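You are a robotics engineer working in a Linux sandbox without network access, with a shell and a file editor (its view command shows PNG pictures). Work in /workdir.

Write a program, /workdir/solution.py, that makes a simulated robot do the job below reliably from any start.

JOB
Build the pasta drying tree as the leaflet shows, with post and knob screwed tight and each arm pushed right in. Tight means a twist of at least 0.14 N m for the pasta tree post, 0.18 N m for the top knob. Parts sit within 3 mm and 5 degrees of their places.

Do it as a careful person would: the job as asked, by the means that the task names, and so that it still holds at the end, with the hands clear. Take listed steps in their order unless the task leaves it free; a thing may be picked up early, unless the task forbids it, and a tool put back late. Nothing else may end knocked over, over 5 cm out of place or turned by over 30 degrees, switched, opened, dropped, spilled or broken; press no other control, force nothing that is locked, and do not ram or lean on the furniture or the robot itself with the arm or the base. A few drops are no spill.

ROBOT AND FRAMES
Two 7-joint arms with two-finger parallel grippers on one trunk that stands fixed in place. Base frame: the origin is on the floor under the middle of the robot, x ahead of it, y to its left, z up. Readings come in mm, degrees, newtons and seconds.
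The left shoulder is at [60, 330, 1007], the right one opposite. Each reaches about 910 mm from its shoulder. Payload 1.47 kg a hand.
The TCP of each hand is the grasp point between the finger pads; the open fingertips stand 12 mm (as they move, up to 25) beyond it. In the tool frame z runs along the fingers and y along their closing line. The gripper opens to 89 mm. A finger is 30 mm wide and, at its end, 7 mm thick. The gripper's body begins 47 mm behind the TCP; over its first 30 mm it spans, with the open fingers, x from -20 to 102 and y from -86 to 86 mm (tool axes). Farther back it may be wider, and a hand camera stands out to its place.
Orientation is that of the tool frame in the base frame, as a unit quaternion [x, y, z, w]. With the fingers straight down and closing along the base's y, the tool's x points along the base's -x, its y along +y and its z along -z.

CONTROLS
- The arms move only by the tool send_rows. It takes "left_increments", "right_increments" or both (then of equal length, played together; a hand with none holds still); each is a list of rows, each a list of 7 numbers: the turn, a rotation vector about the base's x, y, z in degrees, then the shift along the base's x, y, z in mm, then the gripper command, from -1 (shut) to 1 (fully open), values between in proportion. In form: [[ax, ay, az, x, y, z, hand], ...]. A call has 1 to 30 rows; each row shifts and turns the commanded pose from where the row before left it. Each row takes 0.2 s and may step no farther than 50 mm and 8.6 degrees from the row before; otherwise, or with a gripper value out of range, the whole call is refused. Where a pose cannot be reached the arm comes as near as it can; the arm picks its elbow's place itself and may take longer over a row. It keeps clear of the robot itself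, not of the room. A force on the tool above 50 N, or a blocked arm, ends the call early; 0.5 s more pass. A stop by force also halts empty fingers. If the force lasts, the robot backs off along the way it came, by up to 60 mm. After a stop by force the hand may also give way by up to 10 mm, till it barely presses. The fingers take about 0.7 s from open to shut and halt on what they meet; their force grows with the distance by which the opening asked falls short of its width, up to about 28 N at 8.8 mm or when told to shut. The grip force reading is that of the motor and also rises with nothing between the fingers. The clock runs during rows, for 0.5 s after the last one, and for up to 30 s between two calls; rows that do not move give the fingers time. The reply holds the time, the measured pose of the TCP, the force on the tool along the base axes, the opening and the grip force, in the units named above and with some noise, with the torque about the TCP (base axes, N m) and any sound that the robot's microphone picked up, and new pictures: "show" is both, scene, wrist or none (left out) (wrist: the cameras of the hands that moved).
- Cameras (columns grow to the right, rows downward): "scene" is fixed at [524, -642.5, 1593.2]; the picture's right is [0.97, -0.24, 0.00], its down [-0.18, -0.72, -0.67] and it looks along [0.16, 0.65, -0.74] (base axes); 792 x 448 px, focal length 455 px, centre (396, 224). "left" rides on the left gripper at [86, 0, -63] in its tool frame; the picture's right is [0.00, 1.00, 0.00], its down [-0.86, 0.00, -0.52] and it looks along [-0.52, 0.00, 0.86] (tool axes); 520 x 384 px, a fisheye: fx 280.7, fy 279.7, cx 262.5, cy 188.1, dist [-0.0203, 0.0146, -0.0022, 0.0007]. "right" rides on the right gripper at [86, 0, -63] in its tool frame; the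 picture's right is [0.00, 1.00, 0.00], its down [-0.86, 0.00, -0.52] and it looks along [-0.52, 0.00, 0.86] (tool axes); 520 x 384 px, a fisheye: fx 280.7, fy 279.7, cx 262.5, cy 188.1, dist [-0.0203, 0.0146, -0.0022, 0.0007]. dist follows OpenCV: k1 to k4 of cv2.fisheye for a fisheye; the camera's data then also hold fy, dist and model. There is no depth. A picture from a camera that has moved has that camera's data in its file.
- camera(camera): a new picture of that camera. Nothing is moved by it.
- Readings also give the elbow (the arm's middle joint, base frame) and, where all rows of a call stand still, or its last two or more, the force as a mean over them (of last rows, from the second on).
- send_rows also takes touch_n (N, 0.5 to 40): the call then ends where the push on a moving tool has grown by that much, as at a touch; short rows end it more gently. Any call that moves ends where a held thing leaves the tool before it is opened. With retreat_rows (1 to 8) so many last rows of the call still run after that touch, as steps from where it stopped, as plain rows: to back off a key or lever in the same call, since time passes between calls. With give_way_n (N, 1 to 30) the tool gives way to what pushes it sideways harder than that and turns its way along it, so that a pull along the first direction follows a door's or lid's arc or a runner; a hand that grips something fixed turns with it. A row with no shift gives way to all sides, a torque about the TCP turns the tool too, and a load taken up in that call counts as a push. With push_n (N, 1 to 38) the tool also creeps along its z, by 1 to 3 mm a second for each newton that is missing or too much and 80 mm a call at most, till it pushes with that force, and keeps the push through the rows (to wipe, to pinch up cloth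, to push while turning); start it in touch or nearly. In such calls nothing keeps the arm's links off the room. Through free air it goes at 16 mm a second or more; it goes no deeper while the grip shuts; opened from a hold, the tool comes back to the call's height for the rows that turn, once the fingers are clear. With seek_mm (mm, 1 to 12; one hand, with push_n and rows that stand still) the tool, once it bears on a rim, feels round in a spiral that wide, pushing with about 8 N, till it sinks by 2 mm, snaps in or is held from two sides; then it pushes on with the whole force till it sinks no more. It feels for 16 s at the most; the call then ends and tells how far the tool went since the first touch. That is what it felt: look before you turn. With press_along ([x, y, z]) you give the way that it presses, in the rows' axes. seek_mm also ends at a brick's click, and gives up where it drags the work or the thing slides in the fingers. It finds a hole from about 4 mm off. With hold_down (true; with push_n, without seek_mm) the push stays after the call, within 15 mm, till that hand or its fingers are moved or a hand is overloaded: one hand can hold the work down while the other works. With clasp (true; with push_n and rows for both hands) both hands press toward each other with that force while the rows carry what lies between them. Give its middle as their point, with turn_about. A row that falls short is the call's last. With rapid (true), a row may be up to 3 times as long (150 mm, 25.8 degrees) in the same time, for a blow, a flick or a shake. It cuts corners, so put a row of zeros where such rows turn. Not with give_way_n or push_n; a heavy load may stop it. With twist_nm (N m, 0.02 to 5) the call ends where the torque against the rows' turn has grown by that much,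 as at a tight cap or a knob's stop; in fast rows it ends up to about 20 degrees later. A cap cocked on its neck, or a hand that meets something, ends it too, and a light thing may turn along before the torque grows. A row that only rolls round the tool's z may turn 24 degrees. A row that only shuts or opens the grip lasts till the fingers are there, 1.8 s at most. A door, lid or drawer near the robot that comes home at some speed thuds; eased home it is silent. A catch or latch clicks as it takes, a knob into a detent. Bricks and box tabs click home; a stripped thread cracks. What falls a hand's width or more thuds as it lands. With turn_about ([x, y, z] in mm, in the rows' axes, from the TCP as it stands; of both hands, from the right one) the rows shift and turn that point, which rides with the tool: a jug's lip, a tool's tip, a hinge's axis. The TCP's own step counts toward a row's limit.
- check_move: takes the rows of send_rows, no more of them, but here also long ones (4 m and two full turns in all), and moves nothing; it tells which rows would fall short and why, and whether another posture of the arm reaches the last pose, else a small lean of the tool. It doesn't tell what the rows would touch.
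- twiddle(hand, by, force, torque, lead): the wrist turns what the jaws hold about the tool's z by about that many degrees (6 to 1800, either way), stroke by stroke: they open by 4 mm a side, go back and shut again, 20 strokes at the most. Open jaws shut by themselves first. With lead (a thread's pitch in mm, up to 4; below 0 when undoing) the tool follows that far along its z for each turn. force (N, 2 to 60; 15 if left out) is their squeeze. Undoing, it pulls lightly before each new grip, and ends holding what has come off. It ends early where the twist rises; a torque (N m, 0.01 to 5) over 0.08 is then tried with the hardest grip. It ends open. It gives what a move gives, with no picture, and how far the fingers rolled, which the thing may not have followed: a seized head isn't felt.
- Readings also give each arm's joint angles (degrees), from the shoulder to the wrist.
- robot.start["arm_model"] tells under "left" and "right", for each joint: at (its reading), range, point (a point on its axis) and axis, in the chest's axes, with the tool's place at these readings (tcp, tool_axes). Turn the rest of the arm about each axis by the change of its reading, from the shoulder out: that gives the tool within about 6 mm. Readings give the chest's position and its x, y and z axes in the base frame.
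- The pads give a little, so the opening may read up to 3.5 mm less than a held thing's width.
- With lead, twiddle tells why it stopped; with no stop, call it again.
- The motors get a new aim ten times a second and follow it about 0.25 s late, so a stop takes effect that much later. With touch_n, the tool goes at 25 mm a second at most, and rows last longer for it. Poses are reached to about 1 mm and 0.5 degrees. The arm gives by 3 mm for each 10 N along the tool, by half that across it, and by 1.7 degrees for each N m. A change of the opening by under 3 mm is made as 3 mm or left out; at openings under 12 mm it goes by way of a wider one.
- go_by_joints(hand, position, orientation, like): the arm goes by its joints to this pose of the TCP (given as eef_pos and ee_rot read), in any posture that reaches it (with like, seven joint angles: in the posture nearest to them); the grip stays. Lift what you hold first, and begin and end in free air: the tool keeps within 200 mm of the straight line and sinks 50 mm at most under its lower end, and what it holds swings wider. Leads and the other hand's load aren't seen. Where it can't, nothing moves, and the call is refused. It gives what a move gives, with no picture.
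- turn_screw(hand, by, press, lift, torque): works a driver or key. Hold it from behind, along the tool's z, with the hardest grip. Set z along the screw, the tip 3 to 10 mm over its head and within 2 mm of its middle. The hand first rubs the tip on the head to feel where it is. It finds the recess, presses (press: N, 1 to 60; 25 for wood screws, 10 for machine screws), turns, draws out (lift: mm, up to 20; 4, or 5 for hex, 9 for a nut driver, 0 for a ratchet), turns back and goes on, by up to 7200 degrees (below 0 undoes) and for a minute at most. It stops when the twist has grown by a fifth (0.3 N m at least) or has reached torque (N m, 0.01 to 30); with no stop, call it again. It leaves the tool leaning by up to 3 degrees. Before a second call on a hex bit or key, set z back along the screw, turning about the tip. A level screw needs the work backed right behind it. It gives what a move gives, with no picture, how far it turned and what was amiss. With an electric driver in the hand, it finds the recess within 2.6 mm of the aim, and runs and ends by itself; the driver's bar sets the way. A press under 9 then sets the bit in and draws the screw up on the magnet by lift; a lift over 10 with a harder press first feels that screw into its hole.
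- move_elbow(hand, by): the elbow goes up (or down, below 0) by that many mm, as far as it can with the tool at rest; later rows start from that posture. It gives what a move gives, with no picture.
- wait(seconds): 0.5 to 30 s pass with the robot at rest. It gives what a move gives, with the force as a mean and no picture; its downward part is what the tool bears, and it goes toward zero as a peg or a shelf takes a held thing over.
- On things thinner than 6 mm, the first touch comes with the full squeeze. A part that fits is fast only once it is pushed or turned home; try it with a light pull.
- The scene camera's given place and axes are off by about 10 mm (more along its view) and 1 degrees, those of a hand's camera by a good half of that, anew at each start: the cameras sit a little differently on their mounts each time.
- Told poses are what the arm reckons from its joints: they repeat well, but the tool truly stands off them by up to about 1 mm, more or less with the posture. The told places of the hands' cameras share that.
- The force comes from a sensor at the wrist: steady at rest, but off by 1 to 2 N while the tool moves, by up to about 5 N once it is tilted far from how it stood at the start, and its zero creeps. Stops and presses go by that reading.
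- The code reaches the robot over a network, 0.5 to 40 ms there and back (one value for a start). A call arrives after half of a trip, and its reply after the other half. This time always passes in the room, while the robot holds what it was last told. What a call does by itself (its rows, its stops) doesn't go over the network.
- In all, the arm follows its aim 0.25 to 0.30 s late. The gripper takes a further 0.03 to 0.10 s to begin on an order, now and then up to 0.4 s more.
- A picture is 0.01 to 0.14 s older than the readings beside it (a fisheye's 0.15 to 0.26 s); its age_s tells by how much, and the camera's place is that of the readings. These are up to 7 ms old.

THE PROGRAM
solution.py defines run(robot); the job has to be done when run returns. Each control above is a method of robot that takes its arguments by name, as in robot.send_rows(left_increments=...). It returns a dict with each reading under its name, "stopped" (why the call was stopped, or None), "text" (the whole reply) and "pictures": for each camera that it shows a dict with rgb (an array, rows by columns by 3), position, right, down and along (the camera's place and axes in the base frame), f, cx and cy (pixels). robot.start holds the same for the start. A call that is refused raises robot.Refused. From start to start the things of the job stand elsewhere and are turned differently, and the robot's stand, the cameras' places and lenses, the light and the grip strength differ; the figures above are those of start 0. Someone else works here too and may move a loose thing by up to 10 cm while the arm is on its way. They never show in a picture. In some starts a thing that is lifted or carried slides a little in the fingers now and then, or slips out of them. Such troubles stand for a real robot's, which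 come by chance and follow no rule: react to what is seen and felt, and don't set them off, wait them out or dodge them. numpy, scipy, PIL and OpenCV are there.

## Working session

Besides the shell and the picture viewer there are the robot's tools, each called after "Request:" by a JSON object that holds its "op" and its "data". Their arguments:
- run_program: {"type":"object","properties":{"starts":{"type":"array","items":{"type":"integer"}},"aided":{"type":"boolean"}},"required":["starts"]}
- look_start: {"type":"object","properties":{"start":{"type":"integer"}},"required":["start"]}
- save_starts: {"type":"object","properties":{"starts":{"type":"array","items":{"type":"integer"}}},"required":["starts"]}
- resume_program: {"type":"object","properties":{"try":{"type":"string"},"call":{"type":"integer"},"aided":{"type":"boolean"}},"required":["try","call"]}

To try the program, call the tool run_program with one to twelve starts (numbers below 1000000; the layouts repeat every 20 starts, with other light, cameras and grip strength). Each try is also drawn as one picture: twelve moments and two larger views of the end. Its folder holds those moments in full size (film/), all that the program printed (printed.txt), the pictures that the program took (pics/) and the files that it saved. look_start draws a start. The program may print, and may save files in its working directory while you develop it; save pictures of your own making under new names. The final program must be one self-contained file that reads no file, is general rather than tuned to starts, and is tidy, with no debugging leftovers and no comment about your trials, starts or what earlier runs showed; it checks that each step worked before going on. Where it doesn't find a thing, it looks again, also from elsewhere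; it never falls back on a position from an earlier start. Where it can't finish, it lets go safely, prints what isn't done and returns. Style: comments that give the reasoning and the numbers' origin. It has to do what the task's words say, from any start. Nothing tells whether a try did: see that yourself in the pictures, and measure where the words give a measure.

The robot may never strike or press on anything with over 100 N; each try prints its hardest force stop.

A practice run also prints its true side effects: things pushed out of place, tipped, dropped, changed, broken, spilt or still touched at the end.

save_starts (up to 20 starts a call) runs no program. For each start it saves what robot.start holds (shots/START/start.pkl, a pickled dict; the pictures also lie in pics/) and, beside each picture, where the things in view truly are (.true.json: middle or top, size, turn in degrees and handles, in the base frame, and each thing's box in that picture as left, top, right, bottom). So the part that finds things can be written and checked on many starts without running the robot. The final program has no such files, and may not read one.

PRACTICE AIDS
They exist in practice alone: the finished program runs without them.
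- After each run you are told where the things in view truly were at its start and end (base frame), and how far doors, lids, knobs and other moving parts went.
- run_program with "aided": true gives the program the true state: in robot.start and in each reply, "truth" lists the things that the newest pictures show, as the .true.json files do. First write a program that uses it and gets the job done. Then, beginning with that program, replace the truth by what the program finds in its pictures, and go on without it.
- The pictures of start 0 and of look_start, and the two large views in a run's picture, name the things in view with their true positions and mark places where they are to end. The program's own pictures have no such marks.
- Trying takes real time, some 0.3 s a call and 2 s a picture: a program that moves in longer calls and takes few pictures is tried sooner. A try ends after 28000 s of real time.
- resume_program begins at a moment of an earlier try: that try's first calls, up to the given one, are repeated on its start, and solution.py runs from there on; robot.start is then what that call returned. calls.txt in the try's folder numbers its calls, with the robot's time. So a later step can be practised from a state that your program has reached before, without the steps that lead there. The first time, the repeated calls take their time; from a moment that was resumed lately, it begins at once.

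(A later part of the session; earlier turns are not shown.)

Request:
{"op": "run_program", "data": {"starts": [17,22,27,35,40,41,45,46,49,50,51,54], "aided": true}}

```text
start 17: the program ran to its end; ended at 1103 s after 797 calls; force stops 0; side effects: none; picture: runs/039_start17/film.png
truly, at the start (base frame, mm): pasta tree foot middle [725.0, 115.0, 761.0], turned 79.0 degrees; six-sided hub middle [593.0, -129.0, 757.0], turned -88.0 degrees; long drying arm middle [668.0, 514.0, 761.0], turned 0.0 degrees; long drying arm middle [668.0, 479.0, 761.0], turned 0.0 degrees; long drying arm middle [668.0, 444.0, 761.0], turned 0.0 degrees; long drying arm middle [669.0, 409.0, 761.0], turned 0.0 degrees; long drying arm middle [669.0, 374.0, 761.0], turned 0.0 degrees; long drying arm middle [669.0, 339.0, 761.0], turned 0.0 degrees; square hub middle [693.0, -125.0, 757.0], turned -88.0 degrees; short drying arm middle [632.0, -223.0, 761.0], turned 2.0 degrees; short drying arm middle [633.0, -258.0, 761.0], turned 2.0 degrees; short drying arm middle [634.0, -293.0, 761.0], turned 2.0 degrees; short drying arm middle [635.0, -328.0, 761.0], turned 2.0 degrees; spacer sleeve middle [788.0, -121.0, 766.0], turned -88.0 degrees; pasta tree post middle [669.0, 293.0, 766.0], turned -89.0 degrees; top knob middle [791.0, -211.0, 761.0], turned -88.0 degrees
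truly, at the end (base frame, mm): pasta tree foot middle [641.0, 43.0, 761.0], turned 78.0 degrees; six-sided hub middle [641.0, 43.0, 931.0], turned -60.0 degrees; long drying arm middle [668.0, 514.0, 761.0], turned 0.0 degrees; long drying arm middle [668.0, 479.0, 761.0], turned 0.0 degrees; long drying arm middle [668.0, 444.0, 761.0], turned 0.0 degrees; long drying arm middle [669.0, 409.0, 761.0], turned 0.0 degrees; long drying arm middle [669.0, 374.0, 761.0], turned 0.0 degrees; long drying arm middle [669.0, 339.0, 761.0], turned 0.0 degrees; square hub middle [642.0, 43.0, 1002.0], turned -90.0 degrees; short drying arm middle [632.0, -223.0, 761.0], turned 2.0 degrees; short drying arm middle [633.0, -258.0, 761.0], turned 2.0 degrees; short drying arm middle [634.0, -293.0, 761.0], turned 2.0 degrees; short drying arm middle [635.0, -328.0, 761.0], turned 2.0 degrees; spacer sleeve middle [641.0, 43.0, 967.0], turned -83.0 degrees; pasta tree post middle [641.0, 43.0, 898.0], turned -95.0 degrees; top knob middle [792.0, -181.0, 760.0], turned 136.0 degrees
Gave up: the knob couldn't be picked up. Not done: the knob on the post, the hubs in line, the knob tight, the tree turned for the arms, long arm 1, long arm 2, long arm 3, long arm 4, long arm 5, long arm 6, short arm 1, short arm 2, short arm 3, short arm 4

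start 22: the program ran to its end; ended at 1684 s after 1203 calls; force stops 0; side effects: none; picture: runs/039_start22/film.png
truly, at the start (base frame, mm): pasta tree foot middle [689.0, 38.0, 761.0], turned -92.0 degrees; six-sided hub middle [595.0, -165.0, 757.0], turned -90.0 degrees; long drying arm middle [679.0, 480.0, 761.0], turned 4.0 degrees; long drying arm middle [682.0, 445.0, 761.0], turned 4.0 degrees; long drying arm middle [685.0, 410.0, 761.0], turned 4.0 degrees; long drying arm middle [687.0, 375.0, 761.0], turned 4.0 degrees; long drying arm middle [690.0, 341.0, 761.0], turned 4.0 degrees; long drying arm middle [692.0, 306.0, 761.0], turned 4.0 degrees; square hub middle [695.0, -165.0, 757.0], turned -90.0 degrees; short drying arm middle [630.0, -261.0, 761.0], turned 0.0 degrees; short drying arm middle [630.0, -296.0, 761.0], turned 0.0 degrees; short drying arm middle [630.0, -331.0, 761.0], turned 0.0 degrees; short drying arm middle [630.0, -366.0, 761.0], turned 0.0 degrees; spacer sleeve middle [790.0, -165.0, 766.0], turned -90.0 degrees; pasta tree post middle [696.0, 260.0, 766.0], turned -86.0 degrees; top knob middle [790.0, -255.0, 761.0], turned -90.0 degrees
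truly, at the end (base frame, mm): pasta tree foot middle [640.0, 39.0, 761.0], turned -113.0 degrees; six-sided hub middle [640.0, 39.0, 931.0], turned -60.0 degrees; long drying arm middle [534.0, 40.0, 928.0], turned 0.0 degrees; long drying arm middle [590.0, 133.0, 928.0], turned -62.0 degrees; long drying arm middle [587.0, -53.0, 928.0], turned 60.0 degrees; long drying arm middle [696.0, 129.0, 928.0], turned -123.0 degrees; long drying arm middle [695.0, -52.0, 928.0], turned -59.0 degrees; long drying arm middle [746.0, 35.0, 928.0], turned -3.0 degrees; square hub middle [640.0, 39.0, 1002.0], turned -91.0 degrees; short drying arm middle [719.0, 38.0, 999.0], turned 0.0 degrees; short drying arm middle [641.0, 118.0, 999.0], turned 89.0 degrees; short drying arm middle [639.0, -39.0, 999.0], turned 90.0 degrees; short drying arm middle [561.0, 41.0, 1000.0], turned -1.0 degrees; spacer sleeve middle [640.0, 39.0, 967.0], turned -71.0 degrees; pasta tree post middle [640.0, 39.0, 898.0], turned -132.0 degrees; top knob middle [640.0, 39.0, 1032.0], turned -74.0 degrees

start 27: the program ran to its end; ended at 1791 s after 1286 calls; force stops 0; side effects: none; picture: runs/039_start27/film.png
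truly, at the start (base frame, mm): pasta tree foot middle [681.0, -13.0, 761.0], turned -21.0 degrees; six-sided hub middle [588.0, -231.0, 757.0], turned -89.0 degrees; long drying arm middle [673.0, 425.0, 761.0], turned 0.0 degrees; long drying arm middle [673.0, 390.0, 761.0], turned 0.0 degrees; long drying arm middle [673.0, 355.0, 761.0], turned 0.0 degrees; long drying arm middle [673.0, 320.0, 761.0], turned 0.0 degrees; long drying arm middle [673.0, 285.0, 761.0], turned 0.0 degrees; long drying arm middle [672.0, 250.0, 761.0], turned 0.0 degrees; square hub middle [688.0, -230.0, 757.0], turned -89.0 degrees; short drying arm middle [624.0, -326.0, 761.0], turned 1.0 degrees; short drying arm middle [624.0, -361.0, 761.0], turned 1.0 degrees; short drying arm middle [624.0, -396.0, 761.0], turned 1.0 degrees; short drying arm middle [625.0, -431.0, 761.0], turned 1.0 degrees; spacer sleeve middle [783.0, -229.0, 766.0], turned -89.0 degrees; pasta tree post middle [672.0, 204.0, 766.0], turned -90.0 degrees; top knob middle [784.0, -319.0, 761.0], turned -89.0 degrees
truly, at the end (base frame, mm): pasta tree foot middle [638.0, 40.0, 761.0], turned -13.0 degrees; six-sided hub middle [638.0, 41.0, 931.0], turned 0.0 degrees; long drying arm middle [532.0, 42.0, 928.0], turned -1.0 degrees; long drying arm middle [585.0, 132.0, 928.0], turned -60.0 degrees; long drying arm middle [585.0, -51.0, 928.0], turned 60.0 degrees; long drying arm middle [692.0, 132.0, 928.0], turned -121.0 degrees; long drying arm middle [690.0, -52.0, 928.0], turned -61.0 degrees; long drying arm middle [744.0, 45.0, 928.0], turned 3.0 degrees; square hub middle [638.0, 41.0, 1002.0], turned -91.0 degrees; short drying arm middle [717.0, 39.0, 999.0], turned -1.0 degrees; short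 drying arm middle [641.0, 119.0, 999.0], turned 87.0 degrees; short drying arm middle [637.0, -38.0, 1000.0], turned 89.0 degrees; short drying arm middle [559.0, 42.0, 1000.0], turned -1.0 degrees; spacer sleeve middle [638.0, 41.0, 967.0], turned -65.0 degrees; pasta tree post middle [638.0, 40.0, 898.0], turned -107.0 degrees; top knob middle [638.0, 40.0, 1032.0], turned -63.0 degrees

start 35: the program ran to its end; ended at 1762 s after 1368 calls; force stops 0; side effects: none; picture: runs/039_start35/film.png
truly, at the start (base frame, mm): pasta tree foot middle [723.0, 46.0, 761.0], turned -76.0 degrees; six-sided hub middle [583.0, -182.0, 757.0], turned -88.0 degrees; long drying arm middle [679.0, 468.0, 761.0], turned -2.0 degrees; long drying arm middle [678.0, 433.0, 761.0], turned -2.0 degrees; long drying arm middle [677.0, 398.0, 761.0], turned -2.0 degrees; long drying arm middle [675.0, 363.0, 761.0], turned -2.0 degrees; long drying arm middle [674.0, 328.0, 761.0], turned -2.0 degrees; long drying arm middle [673.0, 293.0, 761.0], turned -2.0 degrees; square hub middle [683.0, -178.0, 757.0], turned -88.0 degrees; short drying arm middle [621.0, -276.0, 761.0], turned 2.0 degrees; short drying arm middle [622.0, -311.0, 761.0], turned 2.0 degrees; short drying arm middle [623.0, -346.0, 761.0], turned 2.0 degrees; short drying arm middle [625.0, -381.0, 761.0], turned 2.0 degrees; spacer sleeve middle [778.0, -175.0, 766.0], turned -88.0 degrees; pasta tree post middle [672.0, 247.0, 766.0], turned -92.0 degrees; top knob middle [781.0, -265.0, 761.0], turned -88.0 degrees
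truly, at the end (base frame, mm): pasta tree foot middle [643.0, 39.0, 761.0], turned -70.0 degrees; six-sided hub middle [643.0, 39.0, 931.0], turned -63.0 degrees; long drying arm middle [537.0, 45.0, 928.0], turned -3.0 degrees; long drying arm middle [595.0, 134.0, 928.0], turned -63.0 degrees; long drying arm middle [588.0, -52.0, 928.0], turned 59.0 degrees; long drying arm middle [703.0, 127.0, 927.0], turned -125.0 degrees; long drying arm middle [691.0, -56.0, 928.0], turned -64.0 degrees; long drying arm middle [749.0, 34.0, 927.0], turned -3.0 degrees; square hub middle [642.0, 39.0, 1002.0], turned 177.0 degrees; short drying arm middle [721.0, 35.0, 999.0], turned -2.0 degrees; short drying arm middle [625.0, -319.0, 764.0], turned -3.0 degrees; short drying arm middle [625.0, -350.0, 761.0], turned 2.0 degrees; short drying arm middle [649.0, 117.0, 1000.0], turned 85.0 degrees; spacer sleeve middle [643.0, 39.0, 967.0], turned -71.0 degrees; pasta tree post middle [643.0, 39.0, 898.0], turned -104.0 degrees; top knob middle [643.0, 39.0, 1032.0], turned -73.0 degrees
Gave up: the short arm couldn't be picked up. Not done: short arm 3, short arm 4

start 40: the program ran to its end; ended at 1779 s after 1238 calls; force stops 0; side effects: none; picture: runs/039_start40/film.png
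truly, at the start (base frame, mm): pasta tree foot middle [699.0, 87.0, 761.0], turned -164.0 degrees; six-sided hub middle [596.0, -115.0, 757.0], turned -89.0 degrees; long drying arm middle [678.0, 526.0, 761.0], turned -1.0 degrees; long drying arm middle [677.0, 491.0, 761.0], turned -1.0 degrees; long drying arm middle [676.0, 456.0, 761.0], turned -1.0 degrees; long drying arm middle [676.0, 421.0, 761.0], turned -1.0 degrees; long drying arm middle [675.0, 386.0, 761.0], turned -1.0 degrees; long drying arm middle [674.0, 351.0, 761.0], turned -1.0 degrees; square hub middle [696.0, -113.0, 757.0], turned -89.0 degrees; short drying arm middle [632.0, -210.0, 761.0], turned 1.0 degrees; short drying arm middle [633.0, -245.0, 761.0], turned 1.0 degrees; short drying arm middle [634.0, -280.0, 761.0], turned 1.0 degrees; short drying arm middle [634.0, -315.0, 761.0], turned 1.0 degrees; spacer sleeve middle [791.0, -112.0, 766.0], turned -89.0 degrees; pasta tree post middle [673.0, 304.0, 766.0], turned -91.0 degrees; top knob middle [792.0, -202.0, 761.0], turned -89.0 degrees
truly, at the end (base frame, mm): pasta tree foot middle [640.0, 56.0, 761.0], turned -152.0 degrees; six-sided hub middle [640.0, 56.0, 931.0], turned -61.0 degrees; long drying arm middle [534.0, 57.0, 928.0], turned -1.0 degrees; long drying arm middle [587.0, 148.0, 928.0], turned -60.0 degrees; long drying arm middle [589.0, -37.0, 928.0], turned 62.0 degrees; long drying arm middle [694.0, 148.0, 928.0], turned -121.0 degrees; long drying arm middle [693.0, -36.0, 928.0], turned -60.0 degrees; long drying arm middle [746.0, 56.0, 927.0], turned 0.0 degrees; square hub middle [641.0, 56.0, 1002.0], turned -90.0 degrees; short drying arm middle [719.0, 56.0, 999.0], turned 0.0 degrees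; short drying arm middle [641.0, 135.0, 999.0], turned 90.0 degrees; short drying arm middle [562.0, 56.0, 1000.0], turned 0.0 degrees; short drying arm middle [642.0, -23.0, 999.0], turned 91.0 degrees; spacer sleeve middle [640.0, 56.0, 967.0], turned -73.0 degrees; pasta tree post middle [640.0, 56.0, 898.0], turned -96.0 degrees; top knob middle [640.0, 56.0, 1032.0], turned -76.0 degrees

start 41: the program ran to its end; ended at 1779 s after 1256 calls; force stops 0; side effects: none; picture: runs/039_start41/film.png
truly, at the start (base frame, mm): pasta tree foot middle [724.0, 62.0, 761.0], turned -99.0 degrees; six-sided hub middle [646.0, -181.0, 757.0], turned -90.0 degrees; long drying arm middle [744.0, 474.0, 761.0], turned -2.0 degrees; long drying arm middle [743.0, 439.0, 761.0], turned -2.0 degrees; long drying arm middle [741.0, 404.0, 761.0], turned -2.0 degrees; long drying arm middle [740.0, 369.0, 761.0], turned -2.0 degrees; long drying arm middle [739.0, 334.0, 761.0], turned -2.0 degrees; long drying arm middle [738.0, 299.0, 761.0], turned -2.0 degrees; square hub middle [746.0, -180.0, 757.0], turned -90.0 degrees; short drying arm middle [682.0, -276.0, 761.0], turned 0.0 degrees; short drying arm middle [682.0, -311.0, 761.0], turned 0.0 degrees; short drying arm middle [683.0, -346.0, 761.0], turned 0.0 degrees; short drying arm middle [683.0, -381.0, 761.0], turned 0.0 degrees; spacer sleeve middle [841.0, -179.0, 766.0], turned -90.0 degrees; pasta tree post middle [736.0, 253.0, 766.0], turned -92.0 degrees; top knob middle [842.0, -269.0, 761.0], turned -90.0 degrees
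truly, at the end (base frame, mm): pasta tree foot middle [662.0, 38.0, 761.0], turned -91.0 degrees; six-sided hub middle [663.0, 38.0, 931.0], turned -121.0 degrees; long drying arm middle [557.0, 42.0, 928.0], turned -2.0 degrees; long drying arm middle [612.0, 131.0, 928.0], turned -62.0 degrees; long drying arm middle [608.0, -53.0, 928.0], turned 59.0 degrees; long drying arm middle [719.0, 128.0, 928.0], turned -122.0 degrees; long drying arm middle [716.0, -54.0, 927.0], turned -59.0 degrees; long drying arm middle [769.0, 33.0, 928.0], turned -3.0 degrees; square hub middle [663.0, 38.0, 1002.0], turned -91.0 degrees; short drying arm middle [741.0, 38.0, 999.0], turned 0.0 degrees; short drying arm middle [666.0, 117.0, 999.0], turned 87.0 degrees; short drying arm middle [661.0, -41.0, 999.0], turned 89.0 degrees; short drying arm middle [584.0, 40.0, 1000.0], turned -1.0 degrees; spacer sleeve middle [663.0, 38.0, 967.0], turned -78.0 degrees; pasta tree post middle [662.0, 38.0, 898.0], turned -100.0 degrees; top knob middle [662.0, 38.0, 1032.0], turned -79.0 degrees

start 45: the program ran to its end; ended at 1785 s after 1278 calls; force stops 0; side effects: none; picture: runs/039_start45/film.png
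truly, at the start (base frame, mm): pasta tree foot middle [648.0, 33.0, 761.0], turned -95.0 degrees; six-sided hub middle [586.0, -176.0, 757.0], turned -90.0 degrees; long drying arm middle [686.0, 462.0, 761.0], turned 1.0 degrees; long drying arm middle [686.0, 427.0, 761.0], turned 1.0 degrees; long drying arm middle [687.0, 392.0, 761.0], turned 1.0 degrees; long drying arm middle [687.0, 357.0, 761.0], turned 1.0 degrees; long drying arm middle [688.0, 322.0, 761.0], turned 1.0 degrees; long drying arm middle [689.0, 287.0, 761.0], turned 1.0 degrees; square hub middle [686.0, -175.0, 757.0], turned -90.0 degrees; short drying arm middle [622.0, -271.0, 761.0], turned 0.0 degrees; short drying arm middle [622.0, -306.0, 761.0], turned 0.0 degrees; short drying arm middle [622.0, -341.0, 761.0], turned 0.0 degrees; short drying arm middle [623.0, -376.0, 761.0], turned 0.0 degrees; spacer sleeve middle [781.0, -174.0, 766.0], turned -90.0 degrees; pasta tree post middle [689.0, 241.0, 766.0], turned -89.0 degrees; top knob middle [782.0, -264.0, 761.0], turned -90.0 degrees
truly, at the end (base frame, mm): pasta tree foot middle [641.0, 38.0, 761.0], turned -85.0 degrees; six-sided hub middle [641.0, 38.0, 931.0], turned -60.0 degrees; long drying arm middle [535.0, 36.0, 928.0], turned 1.0 degrees; long drying arm middle [589.0, 130.0, 928.0], turned -61.0 degrees; long drying arm middle [587.0, -53.0, 928.0], turned 59.0 degrees; long drying arm middle [696.0, 129.0, 928.0], turned -121.0 degrees; long drying arm middle [694.0, -54.0, 927.0], turned -61.0 degrees; long drying arm middle [747.0, 41.0, 928.0], turned 2.0 degrees; square hub middle [641.0, 38.0, 1002.0], turned -90.0 degrees; short drying arm middle [720.0, 38.0, 999.0], turned 0.0 degrees; short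 drying arm middle [641.0, -41.0, 999.0], turned 89.0 degrees; short drying arm middle [563.0, 38.0, 1000.0], turned 0.0 degrees; spacer sleeve middle [641.0, 38.0, 967.0], turned -71.0 degrees; pasta tree post middle [641.0, 38.0, 898.0], turned -103.0 degrees; long pasta arms tray middle [688.0, 347.0, 753.0], turned -89.0 degrees; pasta tree parts tray middle [682.0, -265.0, 750.0], turned -90.0 degrees

start 46: the program ran to its end; ended at 1709 s after 1220 calls; force stops 0; side effects: none; picture: runs/039_start46/film.png
truly, at the start (base frame, mm): pasta tree foot middle [733.0, -90.0, 761.0], turned -91.0 degrees; six-sided hub middle [652.0, -266.0, 757.0], turned -90.0 degrees; long drying arm middle [735.0, 389.0, 761.0], turned 2.0 degrees; long drying arm middle [736.0, 354.0, 761.0], turned 2.0 degrees; long drying arm middle [737.0, 319.0, 761.0], turned 2.0 degrees; long drying arm middle [739.0, 284.0, 761.0], turned 2.0 degrees; long drying arm middle [740.0, 249.0, 761.0], turned 2.0 degrees; long drying arm middle [741.0, 214.0, 761.0], turned 2.0 degrees; square hub middle [752.0, -265.0, 757.0], turned -90.0 degrees; short drying arm middle [687.0, -361.0, 761.0], turned 0.0 degrees; short drying arm middle [687.0, -396.0, 761.0], turned 0.0 degrees; short drying arm middle [687.0, -431.0, 761.0], turned 0.0 degrees; short drying arm middle [687.0, -466.0, 761.0], turned 0.0 degrees; spacer sleeve middle [847.0, -265.0, 766.0], turned -90.0 degrees; pasta tree post middle [742.0, 168.0, 766.0], turned -88.0 degrees; top knob middle [847.0, -355.0, 761.0], turned -90.0 degrees
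truly, at the end (base frame, mm): pasta tree foot middle [663.0, 15.0, 761.0], turned -89.0 degrees; six-sided hub middle [663.0, 15.0, 931.0], turned -66.0 degrees; long drying arm middle [558.0, 28.0, 928.0], turned -7.0 degrees; long drying arm middle [621.0, 112.0, 928.0], turned -66.0 degrees; long drying arm middle [602.0, -71.0, 928.0], turned 55.0 degrees; long drying arm middle [727.0, 100.0, 928.0], turned -127.0 degrees; long drying arm middle [709.0, -81.0, 927.0], turned -64.0 degrees; long drying arm middle [769.0, 1.0, 927.0], turned -8.0 degrees; square hub middle [664.0, 16.0, 1002.0], turned -96.0 degrees; short drying arm middle [742.0, 6.0, 999.0], turned -7.0 degrees; short drying arm middle [674.0, 94.0, 999.0], turned 82.0 degrees; short drying arm middle [656.0, -63.0, 999.0], turned 85.0 degrees; short drying arm middle [585.0, 24.0, 1000.0], turned -6.0 degrees; spacer sleeve middle [663.0, 16.0, 967.0], turned -70.0 degrees; pasta tree post middle [663.0, 15.0, 898.0], turned -116.0 degrees; top knob middle [663.0, 15.0, 1032.0], turned -72.0 degrees

start 49: the program ran to its end; ended at 1668 s after 1207 calls; force stops 0; side effects: none; picture: runs/039_start49/film.png
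truly, at the start (base frame, mm): pasta tree foot middle [716.0, 64.0, 761.0], turned -102.0 degrees; six-sided hub middle [632.0, -170.0, 757.0], turned -88.0 degrees; long drying arm middle [735.0, 463.0, 761.0], turned 0.0 degrees; long drying arm middle [736.0, 428.0, 761.0], turned 0.0 degrees; long drying arm middle [736.0, 393.0, 761.0], turned 0.0 degrees; long drying arm middle [736.0, 358.0, 761.0], turned 0.0 degrees; long drying arm middle [736.0, 323.0, 761.0], turned 0.0 degrees; long drying arm middle [736.0, 288.0, 761.0], turned 0.0 degrees; square hub middle [732.0, -166.0, 757.0], turned -88.0 degrees; short drying arm middle [670.0, -264.0, 761.0], turned 2.0 degrees; short drying arm middle [671.0, -299.0, 761.0], turned 2.0 degrees; short drying arm middle [673.0, -334.0, 761.0], turned 2.0 degrees; short drying arm middle [674.0, -369.0, 761.0], turned 2.0 degrees; spacer sleeve middle [827.0, -163.0, 766.0], turned -88.0 degrees; pasta tree post middle [737.0, 241.0, 766.0], turned -90.0 degrees; top knob middle [830.0, -253.0, 761.0], turned -88.0 degrees
truly, at the end (base frame, mm): pasta tree foot middle [652.0, 43.0, 761.0], turned -86.0 degrees; six-sided hub middle [652.0, 43.0, 931.0], turned -59.0 degrees; long drying arm middle [546.0, 40.0, 928.0], turned 2.0 degrees; long drying arm middle [598.0, 135.0, 928.0], turned -60.0 degrees; long drying arm middle [600.0, -49.0, 928.0], turned 60.0 degrees; long drying arm middle [704.0, 136.0, 928.0], turned -120.0 degrees; long drying arm middle [707.0, -48.0, 927.0], turned -59.0 degrees; long drying arm middle [759.0, 43.0, 927.0], turned -1.0 degrees; square hub middle [653.0, 43.0, 1002.0], turned -90.0 degrees; short drying arm middle [732.0, 42.0, 999.0], turned -1.0 degrees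; short drying arm middle [652.0, -36.0, 999.0], turned 89.0 degrees; short drying arm middle [574.0, 42.0, 1000.0], turned 1.0 degrees; spacer sleeve middle [653.0, 43.0, 967.0], turned -68.0 degrees; pasta tree post middle [652.0, 43.0, 898.0], turned -93.0 degrees; top knob middle [652.0, 43.0, 1032.0], turned -69.0 degrees; long pasta arms tray middle [736.0, 348.0, 753.0], turned -90.0 degrees

start 50: the program ran to its end; ended at 1696 s after 1212 calls; force stops 0; side effects: none; picture: runs/039_start50/film.png
truly, at the start (base frame, mm): pasta tree foot middle [667.0, 53.0, 761.0], turned 169.0 degrees; six-sided hub middle [598.0, -159.0, 757.0], turned -93.0 degrees; long drying arm middle [685.0, 480.0, 761.0], turned -1.0 degrees; long drying arm middle [685.0, 445.0, 761.0], turned -1.0 degrees; long drying arm middle [685.0, 410.0, 761.0], turned -1.0 degrees; long drying arm middle [684.0, 375.0, 761.0], turned -1.0 degrees; long drying arm middle [684.0, 340.0, 761.0], turned -1.0 degrees; long drying arm middle [684.0, 305.0, 761.0], turned -1.0 degrees; square hub middle [698.0, -165.0, 757.0], turned -93.0 degrees; short drying arm middle [627.0, -256.0, 761.0], turned -3.0 degrees; short drying arm middle [625.0, -291.0, 761.0], turned -3.0 degrees; short drying arm middle [623.0, -326.0, 761.0], turned -3.0 degrees; short drying arm middle [621.0, -361.0, 761.0], turned -3.0 degrees; spacer sleeve middle [793.0, -170.0, 766.0], turned -93.0 degrees; pasta tree post middle [683.0, 259.0, 766.0], turned -91.0 degrees; top knob middle [787.0, -260.0, 761.0], turned -93.0 degrees
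truly, at the end (base frame, mm): pasta tree foot middle [641.0, 42.0, 761.0], turned 167.0 degrees; six-sided hub middle [641.0, 42.0, 931.0], turned -64.0 degrees; long drying arm middle [535.0, 49.0, 928.0], turned -4.0 degrees; long drying arm middle [597.0, 139.0, 928.0], turned -66.0 degrees; long drying arm middle [582.0, -46.0, 928.0], turned 56.0 degrees; long drying arm middle [701.0, 130.0, 928.0], turned -124.0 degrees; long drying arm middle [747.0, 32.0, 927.0], turned -6.0 degrees; long drying arm middle [691.0, -52.0, 928.0], turned -62.0 degrees; square hub middle [641.0, 42.0, 1002.0], turned -94.0 degrees; short drying arm middle [719.0, 36.0, 999.0], turned -4.0 degrees; short drying arm middle [648.0, 120.0, 999.0], turned 85.0 degrees; short drying arm middle [636.0, -37.0, 1000.0], turned 86.0 degrees; short drying arm middle [563.0, 47.0, 999.0], turned -4.0 degrees; spacer sleeve middle [641.0, 42.0, 967.0], turned -75.0 degrees; pasta tree post middle [641.0, 42.0, 898.0], turned -123.0 degrees; top knob middle [641.0, 42.0, 1032.0], turned -79.0 degrees

start 51: the program ran to its end; ended at 1689 s after 1206 calls; force stops 0; side effects: none; picture: runs/039_start51/film.png
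truly, at the start (base frame, mm): pasta tree foot middle [666.0, 52.0, 761.0], turned 95.0 degrees; six-sided hub middle [596.0, -164.0, 757.0], turned -91.0 degrees; long drying arm middle [676.0, 485.0, 761.0], turned 0.0 degrees; long drying arm middle [676.0, 450.0, 761.0], turned 0.0 degrees; long drying arm middle [676.0, 415.0, 761.0], turned 0.0 degrees; long drying arm middle [676.0, 380.0, 761.0], turned 0.0 degrees; long drying arm middle [676.0, 345.0, 761.0], turned 0.0 degrees; long drying arm middle [676.0, 310.0, 761.0], turned 0.0 degrees; square hub middle [696.0, -166.0, 757.0], turned -91.0 degrees; short drying arm middle [629.0, -260.0, 761.0], turned -1.0 degrees; short drying arm middle [628.0, -295.0, 761.0], turned -1.0 degrees; short drying arm middle [627.0, -330.0, 761.0], turned -1.0 degrees; short drying arm middle [626.0, -365.0, 761.0], turned -1.0 degrees; spacer sleeve middle [791.0, -168.0, 766.0], turned -91.0 degrees; pasta tree post middle [676.0, 264.0, 766.0], turned -90.0 degrees; top knob middle [789.0, -258.0, 761.0], turned -91.0 degrees
truly, at the end (base frame, mm): pasta tree foot middle [640.0, 39.0, 761.0], turned 104.0 degrees; six-sided hub middle [640.0, 39.0, 931.0], turned -60.0 degrees; long drying arm middle [534.0, 40.0, 928.0], turned -1.0 degrees; long drying arm middle [588.0, 131.0, 928.0], turned -61.0 degrees; long drying arm middle [589.0, -55.0, 928.0], turned 62.0 degrees; long drying arm middle [692.0, 131.0, 928.0], turned -119.0 degrees; long drying arm middle [695.0, -52.0, 928.0], turned -59.0 degrees; long drying arm middle [746.0, 42.0, 928.0], turned 2.0 degrees; square hub middle [640.0, 39.0, 1002.0], turned -91.0 degrees; short drying arm middle [719.0, 37.0, 999.0], turned -1.0 degrees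; short drying arm middle [643.0, 118.0, 999.0], turned 88.0 degrees; short drying arm middle [640.0, -40.0, 999.0], turned 90.0 degrees; short drying arm middle [562.0, 40.0, 1000.0], turned -1.0 degrees; spacer sleeve middle [640.0, 39.0, 967.0], turned -73.0 degrees; pasta tree post middle [640.0, 39.0, 898.0], turned -102.0 degrees; top knob middle [640.0, 39.0, 1032.0], turned -75.0 degrees

start 54: the program ran to its end; ended at 1763 s after 1244 calls; force stops 0; side effects: none; picture: runs/039_start54/film.png
truly, at the start (base frame, mm): pasta tree foot middle [679.0, 59.0, 761.0], turned 102.0 degrees; six-sided hub middle [595.0, -165.0, 757.0], turned -90.0 degrees; long drying arm middle [687.0, 488.0, 761.0], turned 1.0 degrees; long drying arm middle [688.0, 453.0, 761.0], turned 1.0 degrees; long drying arm middle [689.0, 418.0, 761.0], turned 1.0 degrees; long drying arm middle [689.0, 383.0, 761.0], turned 1.0 degrees; long drying arm middle [690.0, 348.0, 761.0], turned 1.0 degrees; long drying arm middle [691.0, 313.0, 761.0], turned 1.0 degrees; square hub middle [695.0, -165.0, 757.0], turned -90.0 degrees; short drying arm middle [630.0, -261.0, 761.0], turned 0.0 degrees; short drying arm middle [630.0, -296.0, 761.0], turned 0.0 degrees; short drying arm middle [630.0, -331.0, 761.0], turned 0.0 degrees; short drying arm middle [630.0, -366.0, 761.0], turned 0.0 degrees; spacer sleeve middle [790.0, -165.0, 766.0], turned -90.0 degrees; pasta tree post middle [692.0, 267.0, 766.0], turned -89.0 degrees; top knob middle [790.0, -255.0, 761.0], turned -90.0 degrees
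truly, at the end (base frame, mm): pasta tree foot middle [639.0, 40.0, 761.0], turned 113.0 degrees; six-sided hub middle [639.0, 41.0, 931.0], turned -60.0 degrees; long drying arm middle [533.0, 42.0, 928.0], turned -1.0 degrees; long drying arm middle [587.0, 133.0, 928.0], turned -60.0 degrees; long drying arm middle [588.0, -52.0, 928.0], turned 62.0 degrees; long drying arm middle [693.0, 132.0, 928.0], turned -121.0 degrees; long drying arm middle [692.0, -51.0, 928.0], turned -60.0 degrees; long drying arm middle [745.0, 40.0, 928.0], turned 0.0 degrees; square hub middle [639.0, 41.0, 1002.0], turned -90.0 degrees; short drying arm middle [640.0, -38.0, 999.0], turned 90.0 degrees; short drying arm middle [561.0, 41.0, 1000.0], turned -1.0 degrees; spacer sleeve middle [639.0, 41.0, 967.0], turned -71.0 degrees; pasta tree post middle [639.0, 40.0, 898.0], turned -99.0 degrees; top knob middle [639.0, 40.0, 1032.0], turned -72.0 degrees; long pasta arms tray middle [690.0, 373.0, 753.0], turned -89.0 degrees; pasta tree parts tray middle [690.0, -255.0, 750.0], turned -90.0 degrees
```

```bash
cd /workdir && cat dev/ov.sh && dev/ov.sh 039_start17 039_start35 | cut -c1-200 | head -100; for s in 22 27 40 41 45 46 49 50 51 54; do echo $s; grep SETBACK runs/039_start$s/log.txt; grep TRUE runs/039_start$s/log.txt | tail -1 | cut -c1-420; done
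```

```text
#!/bin/sh
# ov.sh run... : steps and setbacks, short
for r in "$@"; do echo "-- $r"; grep -E "STEP|SETBACK|END|Error" /workdir/runs/$r/log.txt | sed 's/== STEP //; s/ t [0-9.]*$//; s/ call /@/; s/SETBACK /!!/; s/six-sided hub/hex/; s/square hub/sq/; s/add_arm left hex/L/; s/add_arm right sq/S/; s/thread //' | tr '\n' ';' | cut -c1-1500; echo; done
-- 039_start17
get_ready@0;set_post@42;screw post@80;place_tree@264;hex@286;spacer@327;sq@372;knob@409;!!the knob slipped out of the fingers;knob@434;!!the knob couldn't be picked up;knob@505;!!the knob couldn't be 

-- 039_start35
get_ready@0;set_post@40;screw post@76;place_tree@275;hex@297;spacer@332;sq@368;knob@432;align_hubs@468;screw knob@468;place_tree@729;L@729;L@786;L@835;L@881;L@929;L@972;S@1018;S@1082;!!the short arm s

22
   TRUE foot [640  39 761] y-113 t0; six- [640  39 931] y-60 t0; L r106.0 z928 y0; L r106.5 z928 y-62; L r106.2 z928 y60; L r106.0 z928 y-123; L r106.3 z928 y-59; L r106.1 z928 y-3; squa [ 640   39 1002] y-91 t0; S r79.0 z999 y0; S r79.0 z999 y89; S r78.0 z999 y90; S r79.0 z1000 y-1; spac [640  39 967] y-71 t0; post [640  39 898] y-132 t0; top  [ 640   39 1032] y-74 t0;
27
   TRUE foot [638  40 761] y-13 t0; six- [638  41 931] y0 t0; L r106.0 z928 y-1; L r106.2 z928 y-60; L r105.3 z928 y60; L r106.7 z928 y-121; L r105.7 z928 y-61; L r106.1 z928 y3; squa [ 638   41 1002] y-91 t0; S r79.0 z999 y-1; S r79.1 z999 y87; S r78.0 z1000 y89; S r79.0 z1000 y-1; spac [638  41 967] y-65 t0; post [638  40 898] y-107 t0; top  [ 638   40 1032] y-63 t0;
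40
   TRUE foot [640  56 761] y-152 t0; six- [640  56 931] y-61 t0; L r106.0 z928 y-1; L r106.2 z928 y-60; L r106.1 z928 y62; L r106.7 z928 y-121; L r106.2 z928 y-60; L r106.0 z927 y0; squa [ 641   56 1002] y-90 t0; S r79.0 z999 y0; S r79.0 z999 y90; S r78.0 z1000 y0; S r79.0 z999 y91; spac [640  56 967] y-73 t0; post [640  56 898] y-96 t0; top  [ 640   56 1032] y-76 t0;
41
   TRUE foot [662  38 761] y-91 t0; six- [663  38 931] y-121 t0; L r105.1 z928 y-2; L r105.6 z928 y-62; L r105.8 z928 y59; L r106.5 z928 y-122; L r106.7 z927 y-59; L r107.1 z928 y-3; squa [ 663   38 1002] y-91 t0; S r79.0 z999 y0; S r79.1 z999 y87; S r79.0 z999 y89; S r78.0 z1000 y-1; spac [663  38 967] y-78 t0; post [662  38 898] y-100 t0; top  [ 662   38 1032] y-79 t0;
45
   TRUE foot [641  38 761] y-85 t0; six- [641  38 931] y-60 t0; L r106.0 z928 y1; L r105.7 z928 y-61; L r105.8 z928 y59; L r106.3 z928 y-121; L r106.2 z927 y-61; L r106.0 z928 y2; squa [ 641   38 1002] y-90 t0; S r79.0 z999 y0; S r78.0 z999 y90; S r79.0 z999 y89; S r78.0 z1000 y0; spac [641  38 967] y-71 t0; post [641  38 898] y-103 t0; top  [ 641   38 1032] y-73 t0;
46
   TRUE foot [663  15 761] y-89 t0; six- [663  15 931] y-66 t0; L r105.8 z928 y-7; L r105.7 z928 y-66; L r105.4 z928 y55; L r106.4 z928 y-127; L r106.5 z927 y-64; L r106.9 z927 y-8; squa [ 664   16 1002] y-96 t0; S r79.5 z999 y-7; S r79.8 z999 y82; S r78.3 z999 y85; S r78.5 z1000 y-6; spac [663  16 967] y-70 t0; post [663  15 898] y-116 t0; top  [ 663   15 1032] y-72 t0;
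49
   TRUE foot [652  43 761] y-86 t0; six- [652  43 931] y-59 t0; L r106.0 z928 y2; L r106.7 z928 y-60; L r105.7 z928 y60; L r106.6 z928 y-120; L r106.3 z927 y-59; L r107.0 z927 y-1; squa [ 653   43 1002] y-90 t0; S r80.0 z999 y-1; S r79.0 z999 y89; S r79.0 z999 y89; S r78.0 z1000 y1; spac [653  43 967] y-68 t0; post [652  43 898] y-93 t0; top  [ 652   43 1032] y-69 t0;
50
   TRUE foot [641  42 761] y167 t0; six- [641  42 931] y-64 t0; L r106.2 z928 y-4; L r106.5 z928 y-66; L r105.9 z928 y56; L r106.5 z928 y-124; L r106.5 z927 y-6; L r106.5 z928 y-62; squa [ 641   42 1002] y-94 t0; S r78.2 z999 y-4; S r78.3 z999 y85; S r79.2 z1000 y86; S r78.2 z999 y-4; spac [641  42 967] y-75 t0; post [641  42 898] y-123 t0; top  [ 641   42 1032] y-79 t0;
51
   TRUE foot [640  39 761] y104 t0; six- [640  39 931] y-60 t0; L r106.0 z928 y-1; L r105.7 z928 y-61; L r106.9 z928 y62; L r105.7 z928 y-119; L r106.3 z928 y-59; L r106.0 z928 y2; squa [ 640   39 1002] y-91 t0; S r79.0 z999 y-1; S r79.1 z999 y88; S r79.0 z999 y90; S r78.0 z1000 y-1; spac [640  39 967] y-73 t0; post [640  39 898] y-102 t0; top  [ 640   39 1032] y-75 t0;
54
   TRUE foot [639  40 761] y113 t0; six- [639  41 931] y-60 t0; L r106.0 z928 y-1; L r106.6 z928 y-60; L r105.2 z928 y62; L r106.7 z928 y-121; L r105.3 z928 y-60; L r106.0 z928 y0; squa [ 639   41 1002] y-90 t0; S r79.0 z999 y0; S r79.0 z999 y90; S r78.0 z999 y90; S r78.0 z1000 y-1; spac [639  41 967] y-71 t0; post [639  40 898] y-99 t0; top  [ 639   40 1032] y-72 t0;
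```

```bash
cd /workdir && awk '/== STEP thread knob/{c++} c>=1' runs/039_start17/log.txt | cut -c1-190 | head -90
```

```text
== STEP thread knob call 409 t 552.10
   park.move r t554 [ 539.6 -420.7 1085.1] az0.1 F [ 0.3 -0.1  0.4] Tz0.01 g74.5 J -11 -19 -1 129 9 40 -18 
   look_round.move r t556 [ 629.7 -193.7 1069.8] az-0.0 F [0.6 0.2 0.3] Tz-0.01 g74.5 J -3 4 20 102 -9 52 20 
LOOK 044_look_round t558 call 414
   TRUE foot [641  43 761] y78 t0; six- [641  43 931] y-60 t0; squa [ 642   43 1002] y-90 t0; spac [641  43 967] y-83 t0; post [641  43 898] y-95 t0;
   find knob 1 [0.6]
   find short arm 4 [0.4 0.2 0.7 0.5]
   pick.move r t561 [ 791.7 -211.4  830.6] az9.4 F [ 0.2 -0.1  0.2] Tz0.02 g57.7 J 0 45 10 90 -25 11 18 
LOOK 045_take t562 call 417
   refit knob s 0.92 moved [-1.   0.3  0. ] err [-0.7 -0.1  0. ]
   take.move r t563 [ 789.4 -210.4  830.8] az9.4 F [ 0.  -0.3  0.1] Tz0.03 g57.7 J -1 44 10 90 -24 11 17 
   take.move r t564 [ 791.3 -211.6  831.6] az9.1 F [ 0.2 -0.1 -0.1] Tz0.02 g57.7 J -1 45 10 90 -24 10 18 
   take.move r t565 [ 789.7 -211.3  830.5] az9.1 F [ 0.  -0.1  0.5] Tz0.02 g57.7 J 0 44 10 90 -24 10 18 
   take.move r t566 [ 790.2 -211.   830.9] az9.5 F [ 0.1 -0.5  0.1] Tz0.06 g57.7 J -1 45 11 90 -24 11 17 
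   take.feel r t569 [ 790.5 -211.5  776.3] az9.5 F [ 0.1 -0.3  0.3] Tz0.03 g57.7 J 1 51 7 88 -25 6 18 
   take.move r t570 [ 790.  -210.6  776.2] az9.0 F [ 0.1 -0.1  0.3] Tz0.01 g57.7 J 2 51 5 89 -25 4 20 
   take.move r t571 [ 790.4 -210.9  775.3] az9.0 F [ 0.  -0.4  0.2] Tz0.04 g57.7 J 1 51 6 88 -25 6 19 
   take.move r t572 [ 790.6 -211.   776.8] az9.6 F [ 0.  -0.2  0.4] Tz0.03 g57.7 J 1 51 7 89 -25 5 19 
   take.move r t573 [ 789.5 -211.   775.7] az9.1 F [-0.1 -0.3  0.3] Tz0.04 g57.7 J 1 51 6 89 -25 4 20 
LOOK 046_take t574 call 428
   refit knob s 0.98 moved [-0.6  0.   0. ] err [-1.2 -0.1  0. ]
   take.shut_on r t575 [ 789.9 -210.6  776. ] az9.1 F [0.2 0.  0.3] Tz0.01 g33.6 J 1 51 6 88 -25 5 19 
   take.move r t577 [ 790.1 -211.8  830.5] az9.1 F [ 0.1  0.  -0.1] Tz0.00 g33.6 J 0 44 10 90 -24 10 17 
SETBACK the knob slipped out of the fingers
   pick.move r t579 [ 790.2 -211.4  945.4] az9.1 F [ 0.3 -0.2  0.7] Tz0.03 g0.0 J -3 41 19 70 -17 48 8 STOP stopped in row 8 (right hand): the held thing left the tool; heard: thud
   back_off.open r t580 [ 790.2 -211.4  945.6] az9.1 F [0.2 0.  0.7] Tz0.01 g20.0 J -3 41 19 70 -17 48 8 
   rise.move r t582 [ 775.2 -214.  1084.1] az9.1 F [ 0.4 -0.2 -0.4] Tz0.01 g20.0 J -1 38 20 53 -14 68 5 
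   park.move r t584 [ 539.8 -420.  1085.2] az0.0 F [-0.3  0.1 -0.1] Tz0.00 g20.0 J -22 -20 9 129 15 41 -22 
== STEP thread knob call 434 t 584.40
   look_round.move r t586 [ 630.  -195.6 1070.4] az-0.0 F [0.2 0.3 0.4] Tz-0.01 g20.0 J -15 5 31 101 -11 52 21 
LOOK 047_look_round t587 call 437
   TRUE foot [641  43 761] y78 t0; six- [641  43 931] y-60 t0; squa [ 642   43 1002] y-90 t0; spac [641  43 967] y-83 t0; post [641  43 898] y-95 t0;
   find knob 1 [1.2]
   find short arm 4 [0.5 0.3 0.8 0.9]
   pick.move r t590 [ 791.2 -180.4  830.7] az11.8 F [ 0.3 -0.1  0. ] Tz0.02 g56.8 J -6 48 20 86 -39 15 26 
LOOK 048_take t591 call 440
   refit knob s 0.43 moved [1.1 0.9 0. ] err [0.9 1.5 1. ]
   pick.move r t594 [ 791.4 -179.6  999.2] az11.8 F [ 0.  -0.5  0.2] Tz0.03 g56.8 J -4 44 29 59 -25 58 10 
   rise.move r t596 [ 772.9 -183.7 1084.2] az11.8 F [ 0.1 -0.2  0.2] Tz0.02 g56.8 J -3 40 30 50 -22 70 8 
   look_round.move r t598 [ 628.5 -194.7 1071.1] az-0.3 F [ 0.5 -0.3  0.1] Tz0.02 g56.8 J -18 5 35 102 -11 53 21 
LOOK 049_look_round t599 call 445
   TRUE foot [641  43 761] y78 t0; six- [641  43 931] y-60 t0; squa [ 642   43 1002] y-90 t0; spac [641  43 967] y-83 t0; post [641  43 898] y-95 t0;
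   find knob 1 [1.2]
   find short arm 4 [0.1 0.8 0.4 0.4]
   pick.move r t602 [ 791.3 -180.4  831.2] az31.8 F [ 0.1 -0.2  0.2] Tz0.02 g56.8 J -17 52 34 85 -26 17 -10 
LOOK 050_take t603 call 448
   refit knob s 0.46 moved [1.  0.9 0. ] err [0.4 1.2 1. ]
   pick.move r t605 [ 791.2 -180.8  999.7] az31.8 F [ 0.1 -0.1  0.3] Tz0.00 g56.8 J -8 47 34 56 -19 61 -13 
   rise.move r t607 [ 761.9 -187.1 1084.3] az31.7 F [ 0.4 -0.3 -0.2] Tz0.02 g56.8 J -9 40 35 53 -16 70 -14 
   look_round.move r t608 [ 629.5 -194.9 1069.9] az0.1 F [-0.3  0.3  0.5] Tz-0.01 g56.8 J -19 5 36 102 -11 52 21 
LOOK 051_look_round t610 call 454
   TRUE foot [641  43 761] y78 t0; six- [641  43 931] y-60 t0; squa [ 642   43 1002] y-90 t0; spac [641  43 967] y-83 t0; post [641  43 898] y-95 t0;
   find knob 1 [1.]
   find short arm 4 [0.7 0.3 0.4 0.5]
   pick.move r t613 [ 791.9 -180.8  830.5] az-8.6 F [-0.1  0.  -0.1] Tz0.01 g56.8 J 2 47 12 82 -51 24 59 
LOOK 052_take t614 call 457
   refit knob s 0.43 moved [0.9 1.3 0. ] err [0.7 1.3 1. ]
   pick.move r t617 [ 791.3 -180.4  999.4] az-8.5 F [0.2 0.  0.2] Tz0.00 g56.8 J 0 45 25 55 -30 63 33 
   rise.move r t618 [ 767.6 -185.2 1086. ] az-8.5 F [-0.2 -0.1  0.1] Tz0.02 g56.8 J 1 40 25 49 -27 73 30 
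   look_round.move r t620 [ 628.9 -195.5 1069.9] az0.1 F [ 0.1 -0.1  0.6] Tz0.01 g56.8 J -20 5 36 102 -10 52 20 
LOOK 053_look_round t621 call 462
   TRUE foot [641  43 761] y78 t0; six- [641  43 931] y-60 t0; squa [ 642   43 1002] y-90 t0; spac [641  43 967] y-83 t0; post [641  43 898] y-95 t0;
   find knob 1 [1.2]
   find short arm 4 [0.2 0.4 0.4 0.2]
   pick.move r t625 [ 791.5 -179.3  830.5] az51.4 F [ 0.4 -0.4  0.2] Tz0.03 g56.8 J -23 59 44 78 -17 30 -42 
LOOK 054_take t625 call 465
   refit knob s 0.41 moved [0.9 0.7 0. ] err [0.8 1.3 1. ]
   pick.move r t628 [ 780.9 -182.3  998.7] az51.4 F [ 0.3 -0.1  0.2] Tz0.01 g56.8 J -11 49 38 52 -16 67 -35 
   rise.move r t629 [ 747.  -189.6 1085.1] az51.4 F [ 0.3 -0.4 -0.2] Tz0.03 g56.8 J -13 41 40 51 -13 75 -35 
   look_round.move r t631 [ 629.4 -195.3 1070.2] az-0.1 F [-0.1 -0.1  0.5] Tz0.01 g56.8 J -21 5 38 102 -11 52 21 
LOOK 055_look_round t633 call 471
   TRUE foot [641  43 761] y78 t0; six- [641  43 931] y-60 t0; squa [ 642   43 1002] y-90 t0; spac [641  43 967] y-83 t0; post [641  43 898] y-95 t0;
   find knob 1 [1.2]
   find short arm 4 [0.4 0.4 0.3 0.7]
   pick.move r t636 [ 792.3 -181.3  832. ] az-28.7 F [ 0.1 -0.5  1. ] Tz0.03 g56.8 J 7 50 12 74 -55 40 80 
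LOOK 056_take t638 call 475
   refit knob s 0.43 moved [1.4 0.4 0. ] err [1.1 1.  1. ]
   pick.move r t640 [ 781.3 -182.3 1000.4] az-28.7 F [ 0.1 -0.3  0.2] Tz0.01 g56.8 J 5 47 22 51 -34 71 55 
   rise.move r t642 [ 747.4 -190.  1085.1] az-28.7 F [ 0.1 -0.1 -0.4] Tz0.01 g56.8 J 2 39 27 50 -34 79 53 
   look_round.move r t643 [ 628.6 -193.9 1069.9] az0.2 F [ 0.2 -0.3  0.5] Tz0.02 g56.8 J -20 5 37 102 -11 52 21 
LOOK 057_look_round t644 call 480
   TRUE foot [641  43 761] y78 t0; six- [641  43 931] y-60 t0; squa [ 642   43 1002] y-90 t0; spac [641  43 967] y-83 t0; post [641  43 898] y-95 t0;
   find knob 1 [1.2]
   find short arm 4 [0.2 0.3 0.1 0.6]
   pick.move r t648 [ 792.9 -180.7  830.8] az71.5 F [-0.1 -0.1  0.3] Tz-0.01 g56.8 J -20 67 47 60 -11 49 -67 
LOOK 058_take t650 call 484
   refit knob s 0.38 moved [0.6 0.4 0. ] err [0.5 1.  1. ]
   pick.move r t653 [ 753.  -188.6 1000. ] az71.6 F [-0.2 -0.2 -0.4] Tz-0.02 g56.8 J -15 50 44 52 -14 74 -56 
   rise.move r t654 [ 718.8 -194.6 1084.7] az71.6 F [0.  0.2 0.1] Tz0.00 g56.8 J -17 42 46 51 -11 82 -55 
   look_round.move r t656 [ 628.3 -195.6 1070.2] az-0.2 F [ 0.1 -0.5  0.3] Tz0.04 g56.8 J -21 5 37 102 -12 53 21 
```

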